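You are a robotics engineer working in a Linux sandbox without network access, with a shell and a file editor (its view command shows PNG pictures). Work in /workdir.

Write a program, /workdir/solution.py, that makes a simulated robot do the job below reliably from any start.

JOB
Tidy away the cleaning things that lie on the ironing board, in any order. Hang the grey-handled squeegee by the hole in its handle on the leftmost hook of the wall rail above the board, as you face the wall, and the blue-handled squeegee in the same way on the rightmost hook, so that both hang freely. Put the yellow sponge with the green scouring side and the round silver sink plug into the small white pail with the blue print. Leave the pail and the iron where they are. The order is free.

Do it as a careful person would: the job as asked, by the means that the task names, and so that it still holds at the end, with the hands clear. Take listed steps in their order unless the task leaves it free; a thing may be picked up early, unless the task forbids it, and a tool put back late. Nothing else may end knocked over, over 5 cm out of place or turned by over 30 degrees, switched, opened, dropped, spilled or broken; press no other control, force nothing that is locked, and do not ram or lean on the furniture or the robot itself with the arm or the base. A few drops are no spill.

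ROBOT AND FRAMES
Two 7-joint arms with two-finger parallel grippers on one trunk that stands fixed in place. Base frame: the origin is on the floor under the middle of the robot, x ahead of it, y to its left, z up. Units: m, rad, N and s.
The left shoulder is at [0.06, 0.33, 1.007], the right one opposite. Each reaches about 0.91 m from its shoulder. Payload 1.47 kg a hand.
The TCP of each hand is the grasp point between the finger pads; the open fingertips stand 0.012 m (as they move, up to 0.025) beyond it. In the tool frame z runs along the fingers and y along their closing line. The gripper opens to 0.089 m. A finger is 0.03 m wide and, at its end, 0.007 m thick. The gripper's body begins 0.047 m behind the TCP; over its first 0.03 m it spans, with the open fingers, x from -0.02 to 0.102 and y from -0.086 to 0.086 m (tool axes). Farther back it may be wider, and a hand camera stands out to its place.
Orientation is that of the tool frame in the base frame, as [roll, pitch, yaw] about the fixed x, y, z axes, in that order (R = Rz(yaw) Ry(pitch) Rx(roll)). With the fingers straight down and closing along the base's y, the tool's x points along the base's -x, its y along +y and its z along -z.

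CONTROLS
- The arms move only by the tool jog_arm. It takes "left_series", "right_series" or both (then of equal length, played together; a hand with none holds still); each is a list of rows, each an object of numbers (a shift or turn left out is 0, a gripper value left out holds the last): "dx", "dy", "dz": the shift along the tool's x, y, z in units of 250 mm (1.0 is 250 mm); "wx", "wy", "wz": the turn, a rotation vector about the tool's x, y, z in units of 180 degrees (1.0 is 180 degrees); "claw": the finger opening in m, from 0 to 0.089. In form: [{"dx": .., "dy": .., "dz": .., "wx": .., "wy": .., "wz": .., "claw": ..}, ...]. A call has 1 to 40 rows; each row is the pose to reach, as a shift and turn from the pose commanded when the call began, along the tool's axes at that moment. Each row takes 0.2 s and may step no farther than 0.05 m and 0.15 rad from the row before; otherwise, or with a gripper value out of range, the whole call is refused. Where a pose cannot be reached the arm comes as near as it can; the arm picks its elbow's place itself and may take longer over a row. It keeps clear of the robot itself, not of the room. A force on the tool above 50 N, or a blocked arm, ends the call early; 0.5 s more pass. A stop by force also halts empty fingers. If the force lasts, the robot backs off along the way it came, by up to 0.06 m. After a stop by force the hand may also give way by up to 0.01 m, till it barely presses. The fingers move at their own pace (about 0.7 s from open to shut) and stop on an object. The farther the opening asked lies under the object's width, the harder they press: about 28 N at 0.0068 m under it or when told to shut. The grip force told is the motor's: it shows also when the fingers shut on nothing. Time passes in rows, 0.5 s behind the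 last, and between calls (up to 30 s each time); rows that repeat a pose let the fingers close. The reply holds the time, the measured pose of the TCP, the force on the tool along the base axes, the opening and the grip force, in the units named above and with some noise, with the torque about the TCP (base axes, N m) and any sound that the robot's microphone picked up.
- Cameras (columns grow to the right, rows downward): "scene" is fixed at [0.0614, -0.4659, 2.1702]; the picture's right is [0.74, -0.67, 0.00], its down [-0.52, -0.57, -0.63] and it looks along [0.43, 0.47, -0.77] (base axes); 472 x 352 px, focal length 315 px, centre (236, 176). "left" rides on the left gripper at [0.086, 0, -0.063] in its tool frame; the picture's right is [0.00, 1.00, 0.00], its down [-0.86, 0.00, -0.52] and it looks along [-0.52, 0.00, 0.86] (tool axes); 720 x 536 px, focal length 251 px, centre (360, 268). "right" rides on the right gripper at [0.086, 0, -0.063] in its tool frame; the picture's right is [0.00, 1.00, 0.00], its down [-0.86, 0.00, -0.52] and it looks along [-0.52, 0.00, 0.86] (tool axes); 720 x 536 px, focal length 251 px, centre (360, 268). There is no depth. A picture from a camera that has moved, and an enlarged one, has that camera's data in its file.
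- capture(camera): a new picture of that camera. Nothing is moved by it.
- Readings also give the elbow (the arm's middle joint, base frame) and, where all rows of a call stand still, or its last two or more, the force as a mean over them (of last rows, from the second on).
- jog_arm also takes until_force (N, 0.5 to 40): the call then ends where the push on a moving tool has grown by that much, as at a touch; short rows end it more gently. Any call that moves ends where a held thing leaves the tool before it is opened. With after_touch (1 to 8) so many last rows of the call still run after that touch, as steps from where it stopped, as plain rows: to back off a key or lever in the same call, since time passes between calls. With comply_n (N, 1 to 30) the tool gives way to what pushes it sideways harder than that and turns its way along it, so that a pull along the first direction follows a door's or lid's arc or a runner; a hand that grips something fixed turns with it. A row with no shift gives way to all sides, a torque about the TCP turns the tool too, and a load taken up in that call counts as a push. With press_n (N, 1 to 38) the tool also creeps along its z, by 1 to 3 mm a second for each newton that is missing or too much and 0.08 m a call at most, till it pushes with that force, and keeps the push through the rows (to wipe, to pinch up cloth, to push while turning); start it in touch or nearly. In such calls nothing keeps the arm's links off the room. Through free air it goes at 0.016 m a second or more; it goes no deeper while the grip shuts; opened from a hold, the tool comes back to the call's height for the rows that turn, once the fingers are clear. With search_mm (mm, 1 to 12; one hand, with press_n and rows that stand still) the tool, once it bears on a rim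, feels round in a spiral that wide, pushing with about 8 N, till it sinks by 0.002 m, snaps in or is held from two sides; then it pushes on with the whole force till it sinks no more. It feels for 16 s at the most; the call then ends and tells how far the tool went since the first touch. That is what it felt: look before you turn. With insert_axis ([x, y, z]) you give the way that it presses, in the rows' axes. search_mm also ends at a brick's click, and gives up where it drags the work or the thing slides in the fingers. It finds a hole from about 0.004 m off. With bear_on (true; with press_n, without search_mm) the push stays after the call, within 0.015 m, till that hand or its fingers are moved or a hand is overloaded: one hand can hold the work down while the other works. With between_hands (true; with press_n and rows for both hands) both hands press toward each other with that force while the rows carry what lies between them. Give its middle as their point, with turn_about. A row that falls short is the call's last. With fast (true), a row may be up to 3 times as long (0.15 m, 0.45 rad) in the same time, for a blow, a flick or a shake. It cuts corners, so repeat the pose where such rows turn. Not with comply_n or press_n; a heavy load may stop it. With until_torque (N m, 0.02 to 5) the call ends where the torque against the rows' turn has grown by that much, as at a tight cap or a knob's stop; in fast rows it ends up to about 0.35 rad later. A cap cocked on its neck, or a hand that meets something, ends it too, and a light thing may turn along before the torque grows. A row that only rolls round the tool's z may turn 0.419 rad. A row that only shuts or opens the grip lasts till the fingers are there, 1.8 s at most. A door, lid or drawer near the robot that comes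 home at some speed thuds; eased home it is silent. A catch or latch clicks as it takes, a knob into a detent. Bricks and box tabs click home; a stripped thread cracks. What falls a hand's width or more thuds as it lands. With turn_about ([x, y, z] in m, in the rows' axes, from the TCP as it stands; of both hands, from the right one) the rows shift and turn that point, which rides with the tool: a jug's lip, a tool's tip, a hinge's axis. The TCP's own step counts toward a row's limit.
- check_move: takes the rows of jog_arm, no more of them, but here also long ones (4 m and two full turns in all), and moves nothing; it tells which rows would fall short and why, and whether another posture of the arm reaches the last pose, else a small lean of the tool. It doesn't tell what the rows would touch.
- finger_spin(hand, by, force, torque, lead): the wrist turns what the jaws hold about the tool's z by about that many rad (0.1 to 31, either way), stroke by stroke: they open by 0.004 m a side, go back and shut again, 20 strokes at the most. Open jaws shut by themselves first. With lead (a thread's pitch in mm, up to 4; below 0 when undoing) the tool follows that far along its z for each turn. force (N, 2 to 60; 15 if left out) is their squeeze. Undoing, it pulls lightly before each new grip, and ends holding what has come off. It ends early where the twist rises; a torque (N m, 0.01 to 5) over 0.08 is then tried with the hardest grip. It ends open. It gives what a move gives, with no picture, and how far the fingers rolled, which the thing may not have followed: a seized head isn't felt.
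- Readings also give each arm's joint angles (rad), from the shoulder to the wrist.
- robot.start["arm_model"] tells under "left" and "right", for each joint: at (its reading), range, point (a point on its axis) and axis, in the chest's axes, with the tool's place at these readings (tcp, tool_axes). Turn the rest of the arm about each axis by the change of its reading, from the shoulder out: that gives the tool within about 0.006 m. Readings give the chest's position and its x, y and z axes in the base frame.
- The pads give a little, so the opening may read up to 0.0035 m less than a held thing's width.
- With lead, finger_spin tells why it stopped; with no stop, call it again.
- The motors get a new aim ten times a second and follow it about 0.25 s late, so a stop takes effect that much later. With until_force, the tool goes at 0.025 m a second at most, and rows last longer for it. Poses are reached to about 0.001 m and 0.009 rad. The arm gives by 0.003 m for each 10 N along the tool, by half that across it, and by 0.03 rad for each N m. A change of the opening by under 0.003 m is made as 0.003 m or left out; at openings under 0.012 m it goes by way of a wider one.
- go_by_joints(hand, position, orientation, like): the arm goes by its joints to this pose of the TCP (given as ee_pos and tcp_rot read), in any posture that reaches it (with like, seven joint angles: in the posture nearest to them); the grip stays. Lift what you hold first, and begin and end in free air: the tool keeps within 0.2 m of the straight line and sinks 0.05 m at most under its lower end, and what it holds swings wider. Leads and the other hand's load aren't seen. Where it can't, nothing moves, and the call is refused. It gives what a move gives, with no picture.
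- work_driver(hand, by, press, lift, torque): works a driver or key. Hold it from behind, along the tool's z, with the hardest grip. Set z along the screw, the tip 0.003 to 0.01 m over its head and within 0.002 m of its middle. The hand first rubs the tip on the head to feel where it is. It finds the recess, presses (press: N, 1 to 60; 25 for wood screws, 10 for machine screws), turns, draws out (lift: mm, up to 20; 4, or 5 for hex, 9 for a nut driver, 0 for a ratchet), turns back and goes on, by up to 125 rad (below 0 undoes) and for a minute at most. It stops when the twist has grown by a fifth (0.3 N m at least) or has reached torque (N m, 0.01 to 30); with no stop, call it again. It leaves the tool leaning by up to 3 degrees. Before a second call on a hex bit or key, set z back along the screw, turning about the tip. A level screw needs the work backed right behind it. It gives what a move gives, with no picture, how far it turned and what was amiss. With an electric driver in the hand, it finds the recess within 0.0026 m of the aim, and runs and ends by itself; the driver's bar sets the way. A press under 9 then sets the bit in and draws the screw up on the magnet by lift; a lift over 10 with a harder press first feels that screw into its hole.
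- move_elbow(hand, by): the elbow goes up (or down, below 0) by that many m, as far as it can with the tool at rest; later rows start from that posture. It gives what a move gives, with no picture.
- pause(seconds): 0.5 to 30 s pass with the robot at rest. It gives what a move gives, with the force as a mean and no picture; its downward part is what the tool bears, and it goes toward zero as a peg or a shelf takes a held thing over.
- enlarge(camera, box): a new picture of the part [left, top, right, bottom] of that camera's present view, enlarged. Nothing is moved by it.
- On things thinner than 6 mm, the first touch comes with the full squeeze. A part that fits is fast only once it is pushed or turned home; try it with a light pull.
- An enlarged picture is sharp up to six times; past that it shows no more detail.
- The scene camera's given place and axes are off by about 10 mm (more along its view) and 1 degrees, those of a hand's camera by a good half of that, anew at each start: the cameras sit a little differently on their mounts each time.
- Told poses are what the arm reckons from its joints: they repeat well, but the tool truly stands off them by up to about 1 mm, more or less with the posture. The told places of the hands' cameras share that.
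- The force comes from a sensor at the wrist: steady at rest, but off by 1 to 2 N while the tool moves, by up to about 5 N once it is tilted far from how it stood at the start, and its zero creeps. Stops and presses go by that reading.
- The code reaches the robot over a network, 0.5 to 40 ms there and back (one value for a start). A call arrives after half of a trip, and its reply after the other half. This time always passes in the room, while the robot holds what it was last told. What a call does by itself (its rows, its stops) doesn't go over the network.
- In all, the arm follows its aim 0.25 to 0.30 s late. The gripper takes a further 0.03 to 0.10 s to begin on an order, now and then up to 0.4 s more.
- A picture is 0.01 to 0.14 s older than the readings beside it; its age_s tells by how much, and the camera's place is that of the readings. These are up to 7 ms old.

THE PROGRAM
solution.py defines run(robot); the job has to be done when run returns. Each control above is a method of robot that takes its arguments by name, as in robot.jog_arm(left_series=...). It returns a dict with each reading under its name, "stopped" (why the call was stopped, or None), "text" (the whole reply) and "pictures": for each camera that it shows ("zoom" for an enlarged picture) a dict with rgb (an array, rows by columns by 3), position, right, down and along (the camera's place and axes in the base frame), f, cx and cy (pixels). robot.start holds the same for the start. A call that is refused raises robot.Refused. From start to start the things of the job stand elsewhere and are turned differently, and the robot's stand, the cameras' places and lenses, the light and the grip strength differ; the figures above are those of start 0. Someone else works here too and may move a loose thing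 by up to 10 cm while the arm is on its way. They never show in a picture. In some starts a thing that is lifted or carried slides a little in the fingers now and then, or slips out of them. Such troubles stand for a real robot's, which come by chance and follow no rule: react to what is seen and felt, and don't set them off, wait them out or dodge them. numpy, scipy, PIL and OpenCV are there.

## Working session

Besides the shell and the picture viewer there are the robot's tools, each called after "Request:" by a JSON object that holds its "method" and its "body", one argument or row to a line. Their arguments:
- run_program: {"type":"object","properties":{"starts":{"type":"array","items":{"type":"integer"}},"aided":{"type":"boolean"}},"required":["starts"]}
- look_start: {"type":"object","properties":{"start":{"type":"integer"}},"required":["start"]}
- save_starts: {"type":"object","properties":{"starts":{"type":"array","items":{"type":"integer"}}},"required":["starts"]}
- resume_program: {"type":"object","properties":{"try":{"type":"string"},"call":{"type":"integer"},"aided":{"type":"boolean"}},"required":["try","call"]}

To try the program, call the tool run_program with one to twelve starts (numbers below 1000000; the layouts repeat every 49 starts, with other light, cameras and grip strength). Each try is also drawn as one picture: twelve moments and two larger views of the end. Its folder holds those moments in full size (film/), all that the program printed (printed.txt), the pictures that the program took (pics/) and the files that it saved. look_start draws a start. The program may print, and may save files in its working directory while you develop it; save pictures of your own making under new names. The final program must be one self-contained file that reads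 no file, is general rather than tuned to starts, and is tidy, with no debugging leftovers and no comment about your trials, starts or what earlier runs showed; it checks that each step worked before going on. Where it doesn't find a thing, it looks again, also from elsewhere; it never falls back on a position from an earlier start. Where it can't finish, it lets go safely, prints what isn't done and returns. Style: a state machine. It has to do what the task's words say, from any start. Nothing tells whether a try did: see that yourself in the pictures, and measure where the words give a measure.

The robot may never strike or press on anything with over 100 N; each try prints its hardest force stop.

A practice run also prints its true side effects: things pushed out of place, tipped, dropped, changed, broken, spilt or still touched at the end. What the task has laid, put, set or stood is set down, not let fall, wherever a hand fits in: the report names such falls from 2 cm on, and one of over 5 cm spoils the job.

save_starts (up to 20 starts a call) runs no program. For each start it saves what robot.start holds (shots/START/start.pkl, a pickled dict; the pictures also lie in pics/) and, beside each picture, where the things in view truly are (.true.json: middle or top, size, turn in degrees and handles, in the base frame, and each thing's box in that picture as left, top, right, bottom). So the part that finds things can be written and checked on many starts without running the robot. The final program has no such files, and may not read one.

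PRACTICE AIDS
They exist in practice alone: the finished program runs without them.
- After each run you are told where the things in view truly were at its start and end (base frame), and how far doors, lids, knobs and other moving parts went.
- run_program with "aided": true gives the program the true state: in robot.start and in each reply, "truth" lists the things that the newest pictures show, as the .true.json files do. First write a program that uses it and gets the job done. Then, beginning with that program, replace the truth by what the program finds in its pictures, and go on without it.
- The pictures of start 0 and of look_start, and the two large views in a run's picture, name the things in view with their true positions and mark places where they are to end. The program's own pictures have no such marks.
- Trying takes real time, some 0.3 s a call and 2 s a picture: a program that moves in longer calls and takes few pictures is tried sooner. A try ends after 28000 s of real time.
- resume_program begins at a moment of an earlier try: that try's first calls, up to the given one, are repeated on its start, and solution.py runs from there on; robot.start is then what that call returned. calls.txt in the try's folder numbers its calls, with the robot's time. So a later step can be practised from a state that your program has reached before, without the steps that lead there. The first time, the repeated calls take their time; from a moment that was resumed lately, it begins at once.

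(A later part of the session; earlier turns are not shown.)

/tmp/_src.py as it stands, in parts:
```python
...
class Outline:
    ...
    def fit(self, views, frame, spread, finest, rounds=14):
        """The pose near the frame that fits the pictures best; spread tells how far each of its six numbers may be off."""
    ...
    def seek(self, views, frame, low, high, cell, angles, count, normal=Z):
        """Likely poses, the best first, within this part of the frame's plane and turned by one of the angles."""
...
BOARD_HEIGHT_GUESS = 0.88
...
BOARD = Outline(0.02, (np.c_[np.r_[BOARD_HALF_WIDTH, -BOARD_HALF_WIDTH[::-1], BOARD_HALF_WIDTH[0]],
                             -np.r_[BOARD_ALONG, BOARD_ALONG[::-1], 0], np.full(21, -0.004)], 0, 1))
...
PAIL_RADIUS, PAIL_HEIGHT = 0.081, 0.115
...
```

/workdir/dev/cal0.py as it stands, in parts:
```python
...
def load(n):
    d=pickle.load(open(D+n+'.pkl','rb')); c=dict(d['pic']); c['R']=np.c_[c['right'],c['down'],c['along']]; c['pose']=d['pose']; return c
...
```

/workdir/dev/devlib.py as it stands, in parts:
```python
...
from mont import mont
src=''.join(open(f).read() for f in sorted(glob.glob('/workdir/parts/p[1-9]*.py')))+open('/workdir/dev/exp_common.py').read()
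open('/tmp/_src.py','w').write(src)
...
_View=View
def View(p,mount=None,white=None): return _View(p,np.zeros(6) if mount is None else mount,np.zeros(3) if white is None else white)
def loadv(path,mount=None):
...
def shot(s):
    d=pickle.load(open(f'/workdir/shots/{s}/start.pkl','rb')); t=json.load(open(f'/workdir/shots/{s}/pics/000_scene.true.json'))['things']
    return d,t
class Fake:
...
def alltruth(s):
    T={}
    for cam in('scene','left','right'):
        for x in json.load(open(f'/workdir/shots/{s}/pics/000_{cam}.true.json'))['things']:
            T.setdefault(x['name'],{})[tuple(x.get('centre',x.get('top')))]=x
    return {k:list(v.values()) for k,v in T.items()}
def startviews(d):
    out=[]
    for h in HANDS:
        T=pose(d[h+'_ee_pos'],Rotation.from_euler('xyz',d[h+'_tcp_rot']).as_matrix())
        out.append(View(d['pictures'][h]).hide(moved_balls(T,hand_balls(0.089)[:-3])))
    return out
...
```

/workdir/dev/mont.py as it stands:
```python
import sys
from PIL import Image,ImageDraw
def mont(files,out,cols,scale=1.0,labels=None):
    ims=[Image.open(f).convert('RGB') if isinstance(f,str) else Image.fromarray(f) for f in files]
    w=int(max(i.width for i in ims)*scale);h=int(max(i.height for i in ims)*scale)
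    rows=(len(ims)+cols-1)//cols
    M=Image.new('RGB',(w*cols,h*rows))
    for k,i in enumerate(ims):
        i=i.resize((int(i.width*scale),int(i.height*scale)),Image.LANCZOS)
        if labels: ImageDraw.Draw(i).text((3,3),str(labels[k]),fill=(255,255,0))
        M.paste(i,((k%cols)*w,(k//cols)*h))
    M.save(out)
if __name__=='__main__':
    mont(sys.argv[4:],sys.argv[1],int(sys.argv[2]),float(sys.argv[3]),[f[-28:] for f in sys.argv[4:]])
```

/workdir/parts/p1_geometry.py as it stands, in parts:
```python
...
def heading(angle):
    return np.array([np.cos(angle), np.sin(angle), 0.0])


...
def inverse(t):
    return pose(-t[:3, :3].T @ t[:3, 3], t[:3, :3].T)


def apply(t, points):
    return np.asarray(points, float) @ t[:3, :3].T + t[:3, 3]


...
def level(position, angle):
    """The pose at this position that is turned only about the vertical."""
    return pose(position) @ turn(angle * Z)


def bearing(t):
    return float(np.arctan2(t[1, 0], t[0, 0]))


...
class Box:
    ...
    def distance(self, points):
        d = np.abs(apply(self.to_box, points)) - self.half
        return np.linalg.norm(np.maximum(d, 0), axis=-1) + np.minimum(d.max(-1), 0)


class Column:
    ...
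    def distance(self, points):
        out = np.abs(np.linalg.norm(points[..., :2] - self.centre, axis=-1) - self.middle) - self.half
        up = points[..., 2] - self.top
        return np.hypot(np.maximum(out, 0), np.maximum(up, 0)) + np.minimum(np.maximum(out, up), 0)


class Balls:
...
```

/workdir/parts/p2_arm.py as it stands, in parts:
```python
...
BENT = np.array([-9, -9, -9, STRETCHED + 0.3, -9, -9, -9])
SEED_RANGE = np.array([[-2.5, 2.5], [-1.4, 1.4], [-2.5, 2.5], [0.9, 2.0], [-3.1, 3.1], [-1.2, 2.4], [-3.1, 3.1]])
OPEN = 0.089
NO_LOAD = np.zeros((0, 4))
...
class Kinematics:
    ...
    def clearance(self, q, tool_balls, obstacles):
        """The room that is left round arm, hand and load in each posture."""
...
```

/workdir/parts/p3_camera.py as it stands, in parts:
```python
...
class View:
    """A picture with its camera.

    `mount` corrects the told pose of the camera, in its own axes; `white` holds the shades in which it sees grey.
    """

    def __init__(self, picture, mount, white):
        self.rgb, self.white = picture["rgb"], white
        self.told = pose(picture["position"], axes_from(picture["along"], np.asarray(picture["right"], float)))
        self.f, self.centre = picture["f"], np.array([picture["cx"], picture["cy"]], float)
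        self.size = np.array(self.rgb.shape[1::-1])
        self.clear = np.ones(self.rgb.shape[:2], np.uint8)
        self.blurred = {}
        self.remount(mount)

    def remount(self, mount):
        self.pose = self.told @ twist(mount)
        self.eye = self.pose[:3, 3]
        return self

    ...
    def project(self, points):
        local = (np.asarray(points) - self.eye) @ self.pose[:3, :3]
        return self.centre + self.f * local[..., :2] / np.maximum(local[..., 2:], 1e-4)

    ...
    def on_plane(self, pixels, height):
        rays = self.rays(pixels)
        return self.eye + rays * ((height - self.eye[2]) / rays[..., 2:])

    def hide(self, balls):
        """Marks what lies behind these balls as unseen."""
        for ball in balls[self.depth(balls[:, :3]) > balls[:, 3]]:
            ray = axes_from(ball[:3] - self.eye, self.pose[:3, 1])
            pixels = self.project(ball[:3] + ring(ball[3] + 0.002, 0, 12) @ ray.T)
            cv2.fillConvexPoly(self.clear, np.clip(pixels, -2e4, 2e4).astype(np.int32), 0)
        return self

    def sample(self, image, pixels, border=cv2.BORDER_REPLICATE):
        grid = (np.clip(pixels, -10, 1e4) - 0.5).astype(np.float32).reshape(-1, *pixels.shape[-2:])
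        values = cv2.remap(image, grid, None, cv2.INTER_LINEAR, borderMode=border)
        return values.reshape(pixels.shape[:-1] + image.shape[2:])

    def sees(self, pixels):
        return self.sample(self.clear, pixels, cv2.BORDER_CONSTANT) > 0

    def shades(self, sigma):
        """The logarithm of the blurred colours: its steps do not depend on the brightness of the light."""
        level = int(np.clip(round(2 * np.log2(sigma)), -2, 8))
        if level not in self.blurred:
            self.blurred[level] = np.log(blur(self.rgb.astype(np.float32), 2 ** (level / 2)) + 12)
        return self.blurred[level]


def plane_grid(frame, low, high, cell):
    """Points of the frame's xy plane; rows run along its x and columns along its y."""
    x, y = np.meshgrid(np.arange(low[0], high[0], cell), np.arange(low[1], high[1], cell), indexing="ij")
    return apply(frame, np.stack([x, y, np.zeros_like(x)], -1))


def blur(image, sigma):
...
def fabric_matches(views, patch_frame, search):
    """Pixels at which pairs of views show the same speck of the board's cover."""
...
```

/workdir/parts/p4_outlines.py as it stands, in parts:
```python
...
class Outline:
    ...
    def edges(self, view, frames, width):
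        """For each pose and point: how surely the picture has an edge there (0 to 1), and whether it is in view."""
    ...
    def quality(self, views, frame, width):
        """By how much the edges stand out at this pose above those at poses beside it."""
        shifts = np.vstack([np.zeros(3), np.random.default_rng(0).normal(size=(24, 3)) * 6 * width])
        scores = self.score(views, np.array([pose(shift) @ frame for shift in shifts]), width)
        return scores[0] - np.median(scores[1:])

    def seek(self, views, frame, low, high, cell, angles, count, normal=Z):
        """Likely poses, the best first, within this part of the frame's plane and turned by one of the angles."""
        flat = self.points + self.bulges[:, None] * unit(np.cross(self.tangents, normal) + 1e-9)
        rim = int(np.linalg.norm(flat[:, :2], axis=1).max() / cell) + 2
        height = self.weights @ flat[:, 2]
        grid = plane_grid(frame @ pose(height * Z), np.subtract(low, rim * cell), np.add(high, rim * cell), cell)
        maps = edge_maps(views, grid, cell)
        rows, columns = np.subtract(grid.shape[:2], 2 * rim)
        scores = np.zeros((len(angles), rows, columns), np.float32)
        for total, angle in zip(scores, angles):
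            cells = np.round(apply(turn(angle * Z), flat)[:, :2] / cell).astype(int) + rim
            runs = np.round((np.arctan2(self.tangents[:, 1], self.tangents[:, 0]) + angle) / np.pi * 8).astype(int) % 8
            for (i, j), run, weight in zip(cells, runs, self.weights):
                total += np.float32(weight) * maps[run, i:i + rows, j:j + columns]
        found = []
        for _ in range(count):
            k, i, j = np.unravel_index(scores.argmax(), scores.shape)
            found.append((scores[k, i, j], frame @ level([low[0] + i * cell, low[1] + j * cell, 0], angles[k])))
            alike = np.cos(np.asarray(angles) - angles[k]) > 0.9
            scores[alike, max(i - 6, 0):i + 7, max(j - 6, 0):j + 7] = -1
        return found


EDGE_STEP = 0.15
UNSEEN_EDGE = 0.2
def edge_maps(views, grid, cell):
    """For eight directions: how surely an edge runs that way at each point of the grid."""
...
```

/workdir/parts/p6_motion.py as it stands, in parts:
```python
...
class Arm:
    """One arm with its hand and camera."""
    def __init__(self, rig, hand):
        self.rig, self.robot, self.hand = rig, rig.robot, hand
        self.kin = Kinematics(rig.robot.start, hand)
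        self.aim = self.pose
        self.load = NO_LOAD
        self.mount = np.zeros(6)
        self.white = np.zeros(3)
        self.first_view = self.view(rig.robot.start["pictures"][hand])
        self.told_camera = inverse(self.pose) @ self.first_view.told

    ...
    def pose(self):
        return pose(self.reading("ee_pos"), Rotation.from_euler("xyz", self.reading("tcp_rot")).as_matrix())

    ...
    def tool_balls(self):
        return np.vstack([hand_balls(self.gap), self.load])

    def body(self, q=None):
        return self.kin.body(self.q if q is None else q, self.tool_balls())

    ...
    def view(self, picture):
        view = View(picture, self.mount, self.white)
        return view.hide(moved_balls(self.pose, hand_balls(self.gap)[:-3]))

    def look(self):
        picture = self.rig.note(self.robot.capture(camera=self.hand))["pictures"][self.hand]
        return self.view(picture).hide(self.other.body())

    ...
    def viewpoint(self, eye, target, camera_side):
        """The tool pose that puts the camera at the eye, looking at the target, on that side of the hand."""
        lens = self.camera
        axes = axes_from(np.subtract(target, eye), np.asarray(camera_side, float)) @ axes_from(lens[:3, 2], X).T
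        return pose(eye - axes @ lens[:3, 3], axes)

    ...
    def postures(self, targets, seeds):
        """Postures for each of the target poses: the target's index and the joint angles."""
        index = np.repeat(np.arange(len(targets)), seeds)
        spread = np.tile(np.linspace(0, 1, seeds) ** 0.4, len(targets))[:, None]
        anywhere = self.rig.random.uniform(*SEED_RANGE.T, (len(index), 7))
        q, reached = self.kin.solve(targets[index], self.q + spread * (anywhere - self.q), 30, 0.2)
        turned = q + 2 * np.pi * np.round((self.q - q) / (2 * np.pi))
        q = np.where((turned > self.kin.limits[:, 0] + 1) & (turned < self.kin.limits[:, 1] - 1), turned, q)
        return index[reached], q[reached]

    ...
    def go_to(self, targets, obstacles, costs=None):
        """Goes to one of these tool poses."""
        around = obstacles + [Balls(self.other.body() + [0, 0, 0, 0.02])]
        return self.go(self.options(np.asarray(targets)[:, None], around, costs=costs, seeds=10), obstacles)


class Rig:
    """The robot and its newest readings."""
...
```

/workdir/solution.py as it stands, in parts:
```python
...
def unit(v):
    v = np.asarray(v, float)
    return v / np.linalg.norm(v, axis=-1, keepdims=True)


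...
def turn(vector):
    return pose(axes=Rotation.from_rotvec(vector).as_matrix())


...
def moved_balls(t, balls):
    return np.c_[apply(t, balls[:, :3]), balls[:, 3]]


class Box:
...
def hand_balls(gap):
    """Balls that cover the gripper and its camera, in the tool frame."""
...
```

View /workdir/view/a.png

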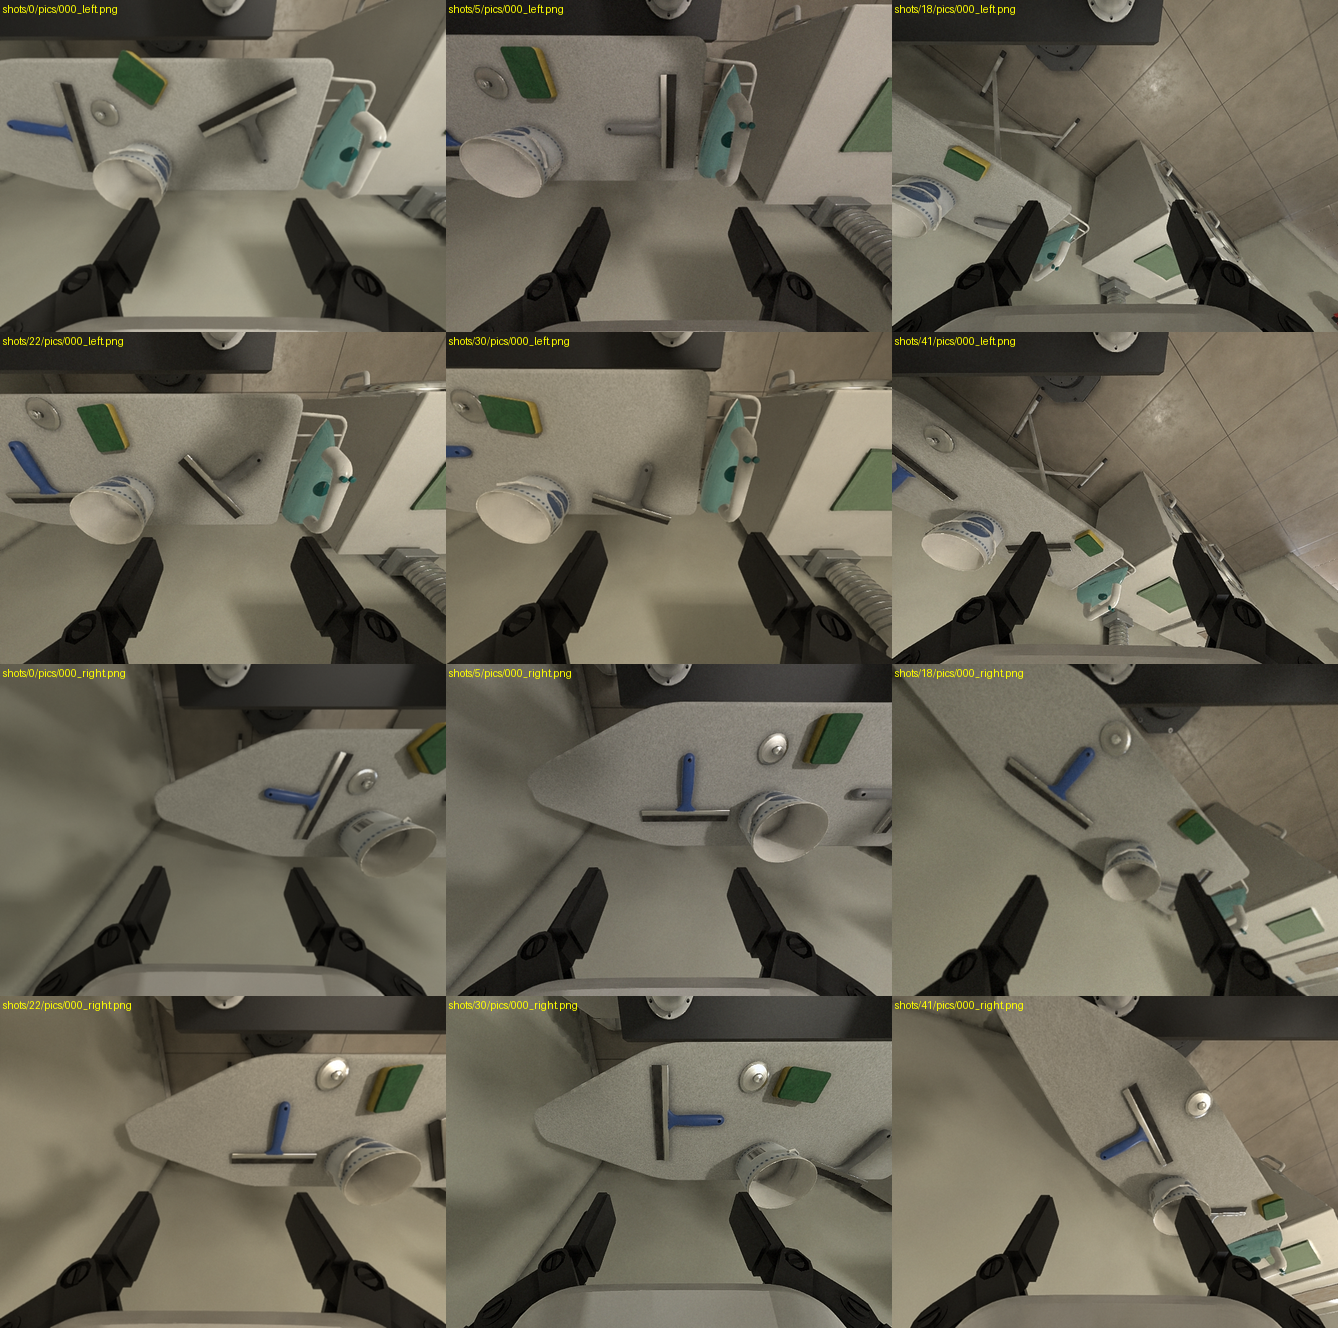

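View /workdir/view/b.png

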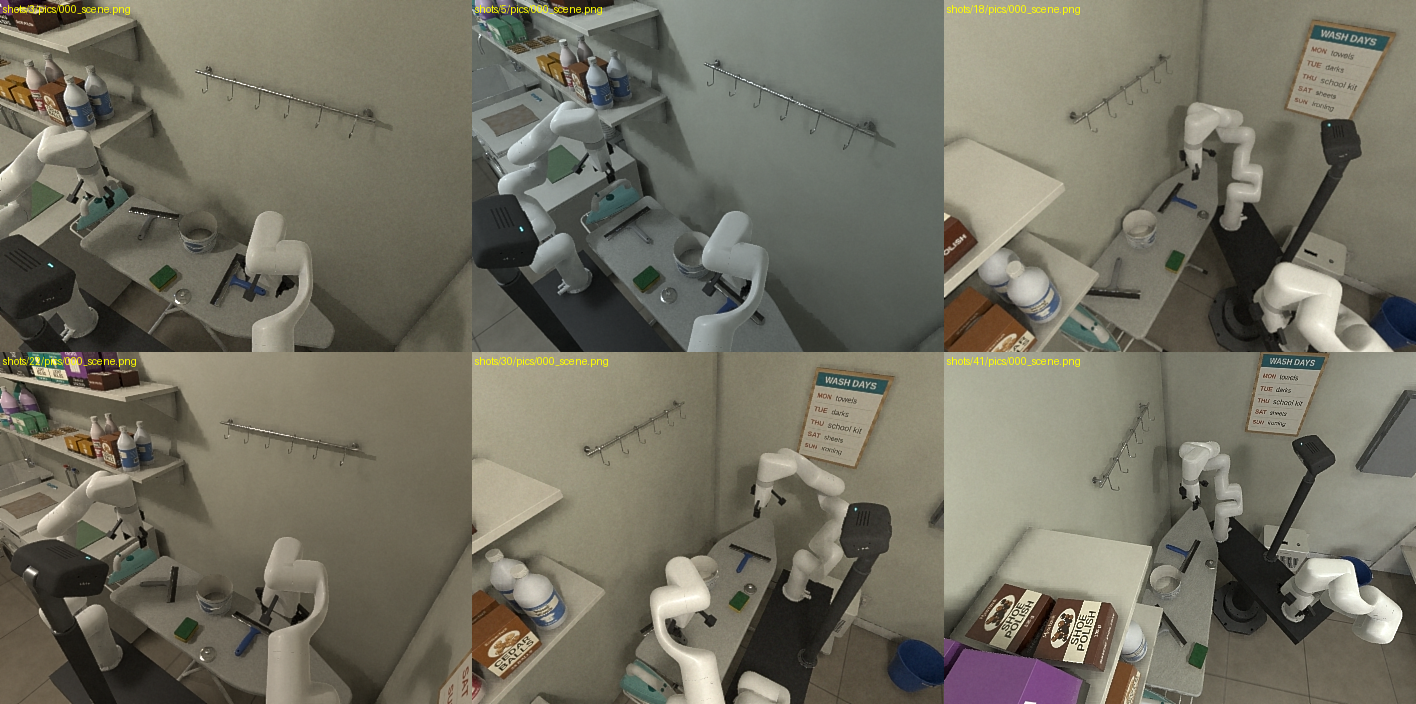

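```bash
cd /workdir && python - <<'E'
import re
p='parts/p6_motion.py'; s=open(p).read()
s=s.replace("""        turned = q + 2 * np.pi * np.round((self.q - q) / (2 * np.pi))
        q = np.where((turned > self.kin.limits[:, 0] + 1) & (turned < self.kin.limits[:, 1] - 1), turned, q)
""","")
open(p,'w').write(s)
p='parts/p2_arm.py'; s=open(p).read()
s=s.replace("[-3.1, 3.1], [-1.2, 2.4], [-3.1, 3.1]]","[-2.8, 2.8], [-1.2, 2.4], [-2.8, 2.8]]")
open(p,'w').write(s)
E
cat > dev/t_room.py <<'E'
from devlib import *
B={}
for s in range(49):
    d,t=shot(s); V=startviews(d); T=alltruth(s)
    c=BOARD.seek(V,pose(.88*Z),[0,-.3],[1.1,.9],.012,np.radians(np.arange(-60,61,2)),1)
    b=BOARD.fit(V,c[0][1],[.015,.015,.01,0,0,.02],.004); B[s]=b
    L=T.get('left laundry hook rail hook'); R=T.get('right laundry hook rail hook')
    yaw=np.radians((L or R)[0]['yaw']+90); y=heading(yaw+np.pi/2)
    l=np.array(L[0]['top']) if L else np.array(R[0]['top'])+0.5*y
    ib=inverse(b)
    def f(n): return ' '.join('(%.2f %.2f %d)'%(*apply(ib,x['centre'])[:2],x['yaw']-np.degrees(yaw)) for x in T.get(n,[]))
    print(s,'b',b[:3,3].round(2),'%.0f'%np.degrees(yaw),'hook',apply(ib,l).round(2)[:2],'pail',f('yogurt pail'),'sq',f('squeegee'),'sp',f('sponge'),'pl',f('plug'))
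pickle.dump(B,open('dev/boards.pkl','wb'))
E
python dev/t_room.py
```

```text
0 b [0.4  0.59 0.87] 0 hook [ 0.23 -0.39] pail (0.08 -0.49 -165) sq (-0.01 -0.18 116) (-0.03 -0.72 -10) sp (-0.15 -0.44 52) pl (-0.07 -0.56 4)
1 b [0.35 0.47 0.87] 0 hook [ 0.29 -0.32] pail (0.09 -0.44 -102) sq (-0.05 -0.20 -156) (0.07 -0.72 -69) sp (-0.08 -0.42 -141) pl (-0.15 -0.65 177)
2 b [0.48 0.47 0.88] 0 hook [ 0.16 -0.32] pail (0.07 -0.47 -90) sq (0.06 -0.18 -167) (0.08 -0.70 173) sp (-0.08 -0.43 111) pl (-0.12 -0.61 178)
3 b [0.47 0.55 0.87] 0 hook [ 0.23 -0.44] pail (0.10 -0.46 -73) sq (0.04 -0.20 -72) (0.01 -0.74 6) sp (-0.14 -0.45 -12) pl (-0.16 -0.56 175)
4 b [0.45 0.41 0.87] 0 hook [ 0.24 -0.21] pail (0.08 -0.46 -90) sq (-0.00 -0.18 -133) (0.07 -0.70 22) sp (-0.08 -0.45 51) pl (-0.15 -0.66 18)
5 b [0.36 0.41 0.88] 0 hook [ 0.32 -0.31] pail (0.07 -0.46 -90) sq (0.00 -0.16 -1) (-0.00 -0.69 -90) sp (-0.12 -0.38 0) pl (-0.10 -0.49 52)
6 b [0.36 0.58 0.88] 0 hook [ 0.23 -0.38] pail (0.08 -0.41 6) sq (-0.01 -0.16 179) (-0.01 -0.70 174) sp (-0.14 -0.43 35) pl (-0.12 -0.54 -90)
7 b [0.5  0.42 0.87] 0 hook [ 0.23 -0.28] pail (0.07 -0.46 -90) sq (-0.04 -0.17 173) (0.07 -0.75 4) sp (-0.11 -0.43 -21) pl (-0.15 -0.55 147)
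8 b [0.4  0.51 0.87] 0 hook [ 0.23 -0.27] pail (0.07 -0.46 -90) sq (0.08 -0.21 46) (-0.03 -0.74 42) sp (-0.07 -0.43 -5) pl (-0.08 -0.52 -172)
9 b [0.46 0.48 0.87] 0 hook [ 0.23 -0.48] pail (0.10 -0.43 116) sq (-0.07 -0.17 30) (-0.10 -0.69 -4) sp (-0.15 -0.38 -71) pl (-0.13 -0.50 -105)
10 b [0.41 0.47 0.88] 0 hook [ 0.23 -0.27] pail (0.07 -0.46 -90) sq (-0.01 -0.15 -155) (-0.03 -0.70 -168) sp (-0.09 -0.42 6) pl (-0.07 -0.52 65)
11 b [0.36 0.4  0.87] 0 hook [ 0.33 -0.3 ] pail (0.04 -0.43 -172) sq (-0.03 -0.17 -136) (0.06 -0.67 3) sp (-0.13 -0.43 165) pl (-0.16 -0.69 83)
12 b [0.36 0.56 0.88] 0 hook [ 0.28 -0.31] pail (0.09 -0.47 166) sq (-0.04 -0.20 19) (0.03 -0.74 -73) sp (-0.09 -0.47 -22) pl (-0.16 -0.59 -95)
13 b [0.51 0.64 0.87] 0 hook [ 0.24 -0.49] pail (0.05 -0.48 -107) sq (0.06 -0.25 174) (0.04 -0.75 -73) sp (-0.15 -0.28 -97) pl (-0.12 -0.43 75)
14 b [0.51 0.46 0.87] 0 hook [ 0.23 -0.21] pail (0.07 -0.47 -90) sq (-0.07 -0.20 107) (-0.03 -0.66 179) sp (-0.12 -0.39 0) pl (-0.16 -0.49 173)
15 b [0.4  0.44 0.88] 0 hook [ 0.24 -0.19] pail (0.08 -0.47 -90) sq (0.06 -0.19 -32) (0.02 -0.71 -91) sp (-0.11 -0.39 0) pl (-0.08 -0.49 -166)
16 b [0.42 0.64 0.87] 0 hook [ 0.23 -0.39] pail (0.07 -0.47 -90) sq (0.03 -0.18 137) (0.05 -0.73 97) sp (-0.16 -0.41 84) pl (-0.11 -0.70 -14)
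17 b [0.46 0.5  0.88] 0 hook [ 0.23 -0.4 ] pail (0.05 -0.48 88) sq (0.04 -0.24 8) (-0.00 -0.70 -90) sp (-0.13 -0.42 152) pl (-0.15 -0.56 39)
18 b [0.83 0.06 0.89] -45 hook [ 0.14 -0.33] pail (0.07 -0.41 -89) sq (0.06 -0.17 24) (-0.00 -0.71 -90) sp (-0.15 -0.36 94) pl (-0.15 -0.68 -94)
19 b [0.6  0.44 0.88] 0 hook [ 0.24 -0.19] pail (0.08 -0.47 -90) sq (-0.06 -0.18 -154) (-0.02 -0.70 6) sp (-0.11 -0.39 0) pl (-0.15 -0.51 168)
20 b [0.54 0.42 0.89] 0 hook [ 0.16 -0.32] pail (0.08 -0.47 -90) sq (0.00 -0.17 -55) (0.05 -0.76 37) sp (-0.11 -0.39 0) pl (-0.14 -0.52 -93)
21 b [0.46 0.51 0.87] 0 hook [ 0.23 -0.41] pail (0.12 -0.46 92) sq (-0.07 -0.17 -130) (0.05 -0.69 -177) sp (-0.14 -0.44 -97) pl (-0.15 -0.66 16)
22 b [0.41 0.52 0.88] 0 hook [ 0.38 -0.32] pail (0.08 -0.47 -90) sq (0.01 -0.16 -141) (0.01 -0.70 -90) sp (-0.12 -0.46 -173) pl (-0.14 -0.60 -8)
23 b [0.5  0.48 0.88] 0 hook [ 0.23 -0.44] pail (0.05 -0.40 -6) sq (0.04 -0.16 26) (0.06 -0.70 -78) sp (-0.10 -0.45 174) pl (-0.13 -0.55 -92)
24 b [0.37 0.56 0.88] 0 hook [ 0.27 -0.32] pail (0.07 -0.46 -90) sq (0.00 -0.21 -33) (0.02 -0.75 25) sp (-0.09 -0.44 26) pl (-0.08 -0.56 17)
25 b [0.41 0.36 0.87] 0 hook [ 0.23 -0.21] pail (0.04 -0.49 -160) sq (-0.06 -0.19 31) (0.01 -0.74 6) sp (-0.12 -0.44 88) pl (-0.13 -0.59 81)
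26 b [0.35 0.51 0.87] 0 hook [ 0.43 -0.32] pail (0.11 -0.43 175) sq (-0.07 -0.19 -83) (0.03 -0.73 19) sp (-0.06 -0.39 -106) pl (-0.07 -0.51 -78)
27 b [0.46 0.42 0.88] 0 hook [ 0.23 -0.17] pail (0.07 -0.42 -132) sq (0.08 -0.15 -81) (0.02 -0.72 20) sp (-0.12 -0.34 -5) pl (-0.13 -0.50 37)
28 b [0.35 0.57 0.87] 0 hook [ 0.29 -0.32] pail (0.03 -0.47 97) sq (0.08 -0.23 176) (-0.06 -0.74 10) sp (-0.13 -0.33 6) pl (-0.16 -0.56 133)
29 b [0.41 0.59 0.87] 0 hook [ 0.23 -0.44] pail (0.03 -0.45 -88) sq (0.05 -0.17 18) (-0.07 -0.69 -156) sp (-0.12 -0.38 0) pl (-0.16 -0.49 -111)
30 b [0.37 0.42 0.87] 0 hook [ 0.42 -0.33] pail (0.12 -0.47 -175) sq (0.10 -0.18 -111) (-0.02 -0.70 -180) sp (-0.10 -0.44 82) pl (-0.12 -0.55 -90)
31 b [0.42 0.61 0.87] 0 hook [ 0.22 -0.45] pail (0.10 -0.46 87) sq (0.06 -0.22 -161) (0.04 -0.68 11) sp (-0.12 -0.42 -166) pl (-0.16 -0.58 -7)
32 b [0.35 0.57 0.88] 0 hook [ 0.39 -0.31] pail (0.07 -0.47 -90) sq (0.06 -0.23 162) (0.08 -0.71 175) sp (-0.12 -0.45 -173) pl (-0.12 -0.55 -90)
33 b [0.45 0.51 0.89] 0 hook [ 0.23 -0.51] pail (0.07 -0.47 -90) sq (-0.02 -0.20 169) (0.04 -0.70 -87) sp (-0.11 -0.43 106) pl (-0.14 -0.55 12)
34 b [0.38 0.42 0.87] 0 hook [ 0.41 -0.32] pail (0.07 -0.47 -90) sq (-0.06 -0.19 -63) (-0.00 -0.70 -90) sp (-0.13 -0.43 -53) pl (-0.12 -0.54 -90)
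35 b [0.36 0.56 0.88] 0 hook [ 0.23 -0.36] pail (-0.01 -0.44 -90) sq (-0.05 -0.18 -102) (0.03 -0.72 -87) sp (-0.16 -0.39 91) pl (-0.15 -0.67 162)
36 b [0.36 0.5  0.87] 0 hook [ 0.33 -0.3 ] pail (0.04 -0.44 107) sq (-0.04 -0.18 -16) (0.04 -0.72 -102) sp (-0.14 -0.43 158) pl (-0.13 -0.71 55)
37 b [0.36 0.56 0.87] 0 hook [ 0.23 -0.36] pail (0.07 -0.47 -90) sq (-0.01 -0.17 148) (0.08 -0.73 104) sp (-0.15 -0.44 -107) pl (-0.15 -0.65 -160)
38 b [0.41 0.55 0.88] 0 hook [ 0.24 -0.4 ] pail (0.06 -0.44 -59) sq (-0.11 -0.18 85) (0.01 -0.73 83) sp (-0.13 -0.40 103) pl (-0.14 -0.64 178)
39 b [0.36 0.4  0.88] 0 hook [ 0.23 -0.2 ] pail (0.06 -0.49 4) sq (0.05 -0.21 -108) (-0.04 -0.71 -1) sp (-0.09 -0.42 89) pl (-0.09 -0.54 -69)
40 b [0.45 0.59 0.88] 0 hook [ 0.23 -0.5 ] pail (0.08 -0.44 146) sq (-0.01 -0.16 111) (0.06 -0.75 7) sp (-0.10 -0.43 180) pl (-0.15 -0.63 -126)
41 b [0.9  0.25 0.87] -45 hook [ 0.23 -0.51] pail (0.07 -0.47 -90) sq (0.06 -0.23 139) (0.05 -0.72 76) sp (-0.15 -0.17 -103) pl (-0.15 -0.67 33)
42 b [0.48 0.47 0.89] 0 hook [ 0.17 -0.32] pail (0.07 -0.47 -90) sq (0.02 -0.18 -122) (-0.04 -0.71 20) sp (-0.12 -0.39 0) pl (-0.09 -0.49 -42)
43 b [0.4  0.4  0.87] 0 hook [ 0.23 -0.26] pail (0.03 -0.42 86) sq (0.01 -0.12 -173) (-0.01 -0.72 -7) sp (-0.13 -0.35 120) pl (-0.11 -0.47 97)
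44 b [0.4  0.56 0.88] 0 hook [ 0.24 -0.41] pail (0.08 -0.49 -80) sq (0.05 -0.22 -3) (-0.07 -0.73 92) sp (-0.11 -0.38 0) pl (-0.09 -0.49 109)
45 b [0.4  0.55 0.89] 0 hook [ 0.24 -0.2 ] pail (0.06 -0.46 -173) sq (-0.01 -0.20 99) (0.05 -0.73 20) sp (-0.11 -0.39 0) pl (-0.15 -0.52 49)
46 b [0.36 0.5  0.87] 0 hook [ 0.43 -0.3 ] pail (0.08 -0.47 -53) sq (0.08 -0.20 -80) (0.01 -0.72 -7) sp (-0.13 -0.18 120) pl (-0.10 -0.54 -3)
47 b [0.46 0.44 0.88] 0 hook [ 0.23 -0.24] pail (0.11 -0.49 -69) sq (0.04 -0.18 58) (-0.06 -0.72 -6) sp (-0.10 -0.42 -103) pl (-0.10 -0.53 -159)
48 b [0.41 0.51 0.88] 0 hook [ 0.23 -0.36] pail (0.09 -0.46 0) sq (0.06 -0.19 -97) (0.07 -0.72 -74) sp (-0.12 -0.45 15) pl (-0.14 -0.67 96)
```

```bash
cd /workdir && python - <<'E'
p='parts/p3_camera.py'; s=open(p).read()
s=s.replace("""    `mount` corrects the told pose of the camera, in its own axes; `white` holds the shades in which it sees grey.
""","""    `mount` corrects the told pose of the camera, in its own axes; `cast` is the tint in which it sees grey.
""")
s=s.replace("def __init__(self, picture, mount, white):\n        self.rgb, self.white = picture[\"rgb\"], white","def __init__(self, picture, mount, cast):\n        self.rgb, self.cast = picture[\"rgb\"], cast")
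s=s.replace("""        return self.blurred[level]

""","""        return self.blurred[level]

    def tint(self, points):
        \"\"\"Above zero where the picture is yellow or green at these points, below it where blue; NaN where unseen.\"\"\"
        pixels = self.project(points)
        shades = self.sample(self.shades(1), pixels)
        return np.where(self.sees(pixels), shades[..., 1] - shades[..., 2] - self.cast, np.nan)

""",1)
open(p,'w').write(s)
p='parts/p6_motion.py'; s=open(p).read()
s=s.replace("self.white = np.zeros(3)","self.cast = 0.0").replace("View(picture, self.mount, self.white)","View(picture, self.mount, self.cast)")
open(p,'w').write(s)
p='parts/p4_outlines.py'; s=open(p).read()
old=s[s.index("    def seek(self"):s.index("EDGE_STEP = 0.15")]
new='''    def share_seen(self, views, frame):
        return np.any([self.edges(view, frame[None], 0)[1][0] for view in views], 0) @ self.weights

    def seek(self, views, plane, low, high, cell, angles, count, lay=np.eye(4)):
        """Likely poses with their scores, the best first, in this part of the plane and turned by one of the angles.

        `lay` is the thing's pose on the plane before it is shifted and turned.
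        """
        tangents = self.tangents @ lay[:3, :3].T
        bulges = np.where(self.bulges > 0, np.maximum(self.bulges, cell), 0)
        flat = apply(lay, self.points) + bulges[:, None] * unit(np.cross(tangents, Z) + 1e-9)
        rim = int(np.linalg.norm(flat[:, :2], axis=1).max() / cell) + 2
        height = self.weights @ flat[:, 2]
        grid = plane_grid(plane @ pose(height * Z), np.subtract(low, rim * cell), np.add(high, rim * cell), cell)
        maps = edge_maps(views, grid, cell)
        rows, columns = np.subtract(grid.shape[:2], 2 * rim)
        scores = np.zeros((len(angles), rows, columns), np.float32)
        for total, angle in zip(scores, angles):
            cells = np.round(apply(turn(angle * Z), flat)[:, :2] / cell).astype(int) + rim
            runs = np.round((np.arctan2(tangents[:, 1], tangents[:, 0]) + angle) / np.pi * 8).astype(int) % 8
            for (i, j), run, weight in zip(cells, runs, self.weights):
                total += np.float32(weight) * maps[run, i:i + rows, j:j + columns]
        found = []
        for _ in range(count):
            k, i, j = np.unravel_index(scores.argmax(), scores.shape)
            found.append((scores[k, i, j], plane @ level([low[0] + i * cell, low[1] + j * cell, 0], angles[k]) @ lay))
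            alike = np.cos(np.asarray(angles) - angles[k]) > 0.9
            scores[alike, max(i - 6, 0):i + 7, max(j - 6, 0):j + 7] = -1
        return found


'''
s=s.replace(old,new)
open(p,'w').write(s)
p='dev/devlib.py'; s=open(p).read()
s=s.replace("def View(p,mount=None,white=None): return _View(p,np.zeros(6) if mount is None else mount,np.zeros(3) if white is None else white)",
"def View(p,mount=None,cast=0.0): return _View(p,np.zeros(6) if mount is None else mount,cast)")
s=s.replace("+open('/workdir/dev/exp_common.py').read()","+'\\nnp.set_printoptions(precision=4,suppress=True,linewidth=200)\\nfrom PIL import Image\\n'")
open(p,'w').write(s)
E
cat > parts/p7_world.py <<'E'


# ---------------------------------------------------------------- the room and the things in it

GREY, BLUE = "grey squeegee", "blue squeegee"
HOOK_OF = {GREY: 0, BLUE: HOOK_COUNT - 1}
BOARD_AREA = [-0.22, -1.12], [0.22, 0.02]
CLUTTER_HEIGHT = PAIL_HEIGHT + 0.005
FACING_WALL = pose(axes=np.c_[Z, Y, -X])


def locate_board(views):
    angles = np.radians(np.arange(-70, 71, 2))
    (score, frame), = BOARD.seek(views, pose(BOARD_HEIGHT_GUESS * Z), [0, -0.4], [1.1, 0.9], 0.012, angles, 1)
    return BOARD.fit(views, frame, [0.015, 0.015, 0.01, 0, 0, 0.02], 0.004) if score > 0.25 else None


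def locate_rail(views, board):
    """Tries upright planes behind the board, one after the other."""
    lay = inverse(FACING_WALL) @ pose(RAIL_LENGTH / 2 * Y)
    found = [RAIL.seek(views, board @ pose(away * X) @ FACING_WALL, [0.35, -1.0], [1.0, -0.2], 0.004, [0], 1, lay)[0]
             for away in np.arange(0.1, 0.52, 0.012)]
    frames = [RAIL.fit(views, frame, [0.006, 0.004, 0.003, 0, 0, 0.012], 0.0015)
              for _, frame in sorted(found, key=lambda one: -one[0])[:4]]
    qualities = [RAIL.quality(views, frame, 0.0015) for frame in frames]
    note("rail", sorted([round(float(s), 3) for s, _ in found])[::-1][:6], np.round(qualities, 3))
    return frames[np.argmax(qualities)] if max(qualities) > 0.1 else None


def calibrate(views, patch):
    """The camera's true mount and the board's true height: with them all views agree on the cover's specks."""
    def misses(guess):
        for view in views:
            view.remount(guess[:6])
        apart = [views[a].on_plane(here, guess[6]) - views[b].on_plane(there, guess[6]) for a, b, here, there in matches]
        return np.r_[np.vstack(apart)[:, :2].ravel() / 0.001, (guess - first) / MOUNT_SPREAD]

    first = guess = np.r_[np.zeros(6), patch[2, 3]]
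    for search in (25, 5):
        matches = fabric_matches([view.remount(guess[:6]) for view in views], pose((guess[6] - first[6]) * Z) @ patch, search)
        if sum(len(here) for _, _, here, _ in matches) < 40:
            return None
        guess = least_squares(misses, guess, loss="cauchy", f_scale=0.5, x_scale=0.01).x
    note("calibration", sum(len(m[2]) for m in matches), len(matches), np.round(guess * 1000, 1), np.median(np.abs(misses(guess))).round(2))
    return guess if np.median(np.abs(misses(guess))) < 0.5 else None


MOUNT_SPREAD = np.array([0.01, 0.01, 0.01, 0.02, 0.02, 0.02, 0.03])


class World:
    def __init__(self, board):
        self.board = board
        self.rail = None
        self.things = {}

    def room(self):
        """What stands fast. The arms also keep out of the space beyond the rail's ends, where shelves and walls are."""
        fast = [Box(self.board, [-0.16, -0.01, -1], [0.18, 0.2, 0.15]), Box(np.eye(4), [-2, -2, 0], [-0.35, 2, 3])]
        if self.rail is None:
            return fast + [Box(self.board, low, high) for low, high in (
                ([0.2, -3, -1], [2, 3, 2]), ([0.1, -3, 0.5], [2, 3, 2]), ([-0.12, -0.18, 0.3], [2, 3, 2]),
                ([-3, -3, -1], [3, -1.22, 2]))]
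        return fast + [Box(self.rail, low, high) for low, high in (
            ([WALL_BEHIND_HOOK, -3, -2], [2, 3, 2]), ([-0.25, 0.33, -0.24], [2, 3, 2]), ([-0.12, 0.36, -0.38], [2, 3, 2]),
            ([-3, -3, -2], [3, -RAIL_LENGTH - 0.55, 2]))]

    def top(self):
        return Box(self.board, [-3, -3, -1], [3, 3, 0])

    def hooks(self):
        return Box(self.rail, [-0.018, -RAIL_LENGTH - 0.06, -0.005], [0.1, 0.06, 0.08])

    def aloft(self):
        """The obstacles for moves that stay above everything on the board, wherever that may lie."""
        clutter = Box(self.board, [-0.22, -1.0, -1], [0.22, 0, CLUTTER_HEIGHT])
        return self.room() + [self.top(), clutter] + ([] if self.rail is None else [self.hooks()])
E
cat > dev/e5.py <<'E'
def run(robot):
    rig=Rig(robot); TR.rig=rig
    board=locate_board([a.first_view for a in rig.arms.values()]); w=World(board)
    def views_of(arm,choices,obs):
        k=arm.go_to([arm.viewpoint(*c[1:]) for c in choices],obs,[c[0] for c in choices]); return arm.look()
    def cal(arm):
        sh=apply(inverse(w.board),arm.kin.shoulder)
        patch=w.board@pose([0,np.clip(sh[1]+(0.1 if arm.hand=='right' else -0.1),-0.72,-0.22),0])
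        V=[]
        for side,tilt,dist,off in((1,40,.28,.07),(1,-5,.25,-.07),(-1,0,.26,.07),(-1,40,.28,-.07)):
            ch=[]
            for az in (90,70,110,50,130,25,155):
                for dx in(0,-0.08):
                  for tl in(1,0.6):
                    s=patch[:3,:3]@heading(np.radians(az))*side; t=np.radians(tilt*tl); tgt=apply(patch,[dx,0,0])+off*s
                    ch.append((abs(az-90)/60-3*dx+(1-tl)*(tilt>10),tgt+dist*(np.cos(t)*Z+np.sin(t)*s),tgt,s+1.5*Z))
            try: V.append(views_of(arm,ch,w.aloft()))
            except Trouble as t: print(t)
        g=calibrate(V,patch)
        if g is not None:
            arm.mount=g[:6]; w.board=pose((g[6]-w.board[2,3])*Z)@w.board
        grid=plane_grid(patch,[-.15,-.2],[.15,.2],0.01); arm.cast=float(np.nanmedian([v.tint(grid) for v in V])); print('cast',arm.cast)
    def park(arm):
        out=1 if arm.hand=='left' else -1
        T=[level(arm.kin.shoulder+r*heading(out*np.radians(a))+0.24*Z,out*np.radians(a))@pose(axes=np.diag([-1,1,-1.])) for a,r in((70,.25),(50,.25),(90,.25),(30,.22),(0,.2))]
        arm.go_to(T,w.aloft(),[0,.3,.3,.6,1])
    def survey(arm):
        sh=apply(inverse(w.board),arm.kin.shoulder); V=[]
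        for y in ((-0.72,-0.5) if arm.hand=='right' else (-0.18,-0.4)):
            ch=[]
            for dx in(0,-0.1,-0.2):
              for dy in(0,0.1,0.2):
                eye=apply(w.board,[dx,y+dy*np.sign(sh[1]-y),0.33]); tgt=apply(w.board,[0,y,0])
                for k,s in enumerate((-X,X,Y,-Y)): ch.append((-4*dx+4*dy+0.3*(k>1),eye,tgt,w.board[:3,:3]@s))
            V.append(views_of(arm,ch,w.aloft()))
        return V
    r,l=rig.arms['right'],rig.arms['left']
    TR.tag='cal'; cal(r)
    TR.tag='rail'; sh=apply(inverse(w.board),r.kin.shoulder); V=[]
    for dy in(0.08,0.33):
        ch=[]
        for up in(0.55,0.45):
          for back in(0,0.08):
            eye=apply(w.board,[min(sh[0]+0.25,-0.17)-back,sh[1]+dy,up]); tgt=apply(w.board,[0.3,-0.58,0.62])
            for k,s in enumerate((Z,-Z)): ch.append((3*(0.55-up)+3*back+0.5*k,eye,tgt,s))
        V.append(views_of(r,ch,w.aloft()))
    w.rail=locate_rail(V,w.board); print('rail',None if w.rail is None else (w.rail[:3,3],np.degrees(bearing(w.rail))))
    TR.tag='survey'; survey(r); park(r)
    TR.tag='cal'; cal(l)
    TR.tag='survey'; survey(l); park(l)
    TR.save('world',dict(board=w.board,rail=w.rail,mount={h:a.mount for h,a in rig.arms.items()},cast={h:a.cast for h,a in rig.arms.items()}))
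E
cat > dev/trace.py <<'E'


# ---- development only
import pickle
np.set_printoptions(precision=4,suppress=True,linewidth=200)
class TR:
    tag='start'; n=0; rig=None
    def save(name,x): pickle.dump(x,open(name+'.pkl','wb'))
def note(*a): print('  #',*a)
_view=Arm.view
def _traced(self,picture):
    v=_view(self,picture); TR.n+=1
    TR.save(f'v{TR.n:03d}_{TR.tag}_{self.hand}',dict(rgb=cv2.imencode('.png',v.rgb)[1],told=v.told,f=v.f,centre=v.centre,mount=self.mount,cast=self.cast,tool=self.pose,gap=self.gap,
        other=self.other.body() if hasattr(self.rig,'arms') else NO_LOAD,truth=self.rig.readings.get('truth')))
    return v
Arm.view=_traced
E
cat > dev/mk.sh <<'E'
#!/bin/bash
# experiment build: parts + tracing + optional script
cd /workdir; cat parts/p[1-9]*.py dev/trace.py $1 > solution.py
E
python - <<'E'
p='/workdir/dev/devlib.py'; s=open(p).read()
s+='''
def note(*a): print('  #',*a)
def lv(path,mount=None,cast=None):
    d=pickle.load(open(path,'rb')); t=d['told']
    v=View(dict(rgb=cv2.imdecode(d['rgb'],1),position=t[:3,3],right=t[:3,0],along=t[:3,2],f=d['f'],cx=d['centre'][0],cy=d['centre'][1]),d['mount'] if mount is None else mount,d['cast'] if cast is None else cast)
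    v.tool=d['tool']; v.truth=d['truth']; v.gap=d['gap']; v.name=os.path.basename(path)
    v.hide(moved_balls(v.tool,hand_balls(d['gap'])[:-3])); v.hide(d['other']); return v
'''
open(p,'w').write(s)
E
cat > dev/fakerun.py <<'E'
from devlib import *
import devlib
class TR:
    def save(*a): pass
exec(open(sys.argv[1]).read())
_lr=locate_rail
for s in eval(sys.argv[2]):
    d,t=shot(s); T=alltruth(s); f=Fake(d,t)
    L=T.get('left laundry hook rail hook'); R=T.get('right laundry hook rail hook')
    yaw=np.radians((L or R)[0]['yaw']+90); l=np.array(L[0]['top']) if L else np.array(R[0]['top'])+0.5*heading(yaw+np.pi/2)
    locate_rail=lambda V,b: level(l,yaw); calibrate=lambda V,p: None
    t0=time.time()
    try: run(f)
    except Trouble as e: print('TROUBLE',e)
    print(s,'calls',f.calls,'travel %.1f'%f.travelled,'%.1fs'%(time.time()-t0))
E
cd /workdir && timeout 550 python dev/fakerun.py dev/e5.py "[0,18,41,19,13,25,30]" 2>&1 | grep -v '^cast\|^rail'
```

```text
numpy/lib/_nanfunctions_impl.py:1214: RuntimeWarning: Mean of empty slice
  return np.nanmean(a, axis, out=out, keepdims=keepdims)
0 calls 59 travel 26.9 1.9s
18 calls 60 travel 26.9 1.7s
the right arm finds no free way
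the right arm finds no free way
the right arm finds no free way
the right arm finds no free way
TROUBLE the right arm finds no free way
41 calls 0 travel 0.0 15.3s
19 calls 64 travel 29.6 1.6s
13 calls 62 travel 29.1 1.8s
25 calls 57 travel 25.6 1.8s
30 calls 56 travel 23.6 1.7s
```

```bash
cd /workdir && cat > dev/t2.py <<'E'
from devlib import *
d,t=shot(41); f=Fake(d,t); rig=Rig(f); w=World(pickle.load(open('dev/boards.pkl','rb'))[41]); a=rig.arms['right']
for o in w.aloft()+[Balls(a.other.body())]:
    b=a.body(); dd=o.distance(b[:,:3])-b[:,3]; print(dd.min().round(3),dd.argmin(),b[dd.argmin()])
print(a.kin.clearance(a.q[None],a.tool_balls(),w.aloft()), apply(inverse(w.board),a.kin.shoulder))
E
python dev/t2.py
```

```text
0.781 24 [ 0.3356 -0.2826  1.225   0.008 ]
0.246 2 [-0.0481 -0.3606  1.089   0.056 ]
0.101 17 [ 0.2989 -0.429   1.4761  0.044 ]
0.001 17 [ 0.2989 -0.429   1.4761  0.044 ]
0.567 29 [ 0.3267 -0.2559  1.2997  0.013 ]
0.019 8 [ 0.0692 -0.5469  1.2276  0.054 ]
0.08 0 [-0.0172 -0.2941  1.007   0.056 ]
-0.0 0 [-0.0172 -0.2941  1.007   0.056 ]
0.486 29 [ 0.3267 -0.2559  1.2997  0.013 ]
[-0.0253] [-0.1849 -1.0002  0.1356]
```

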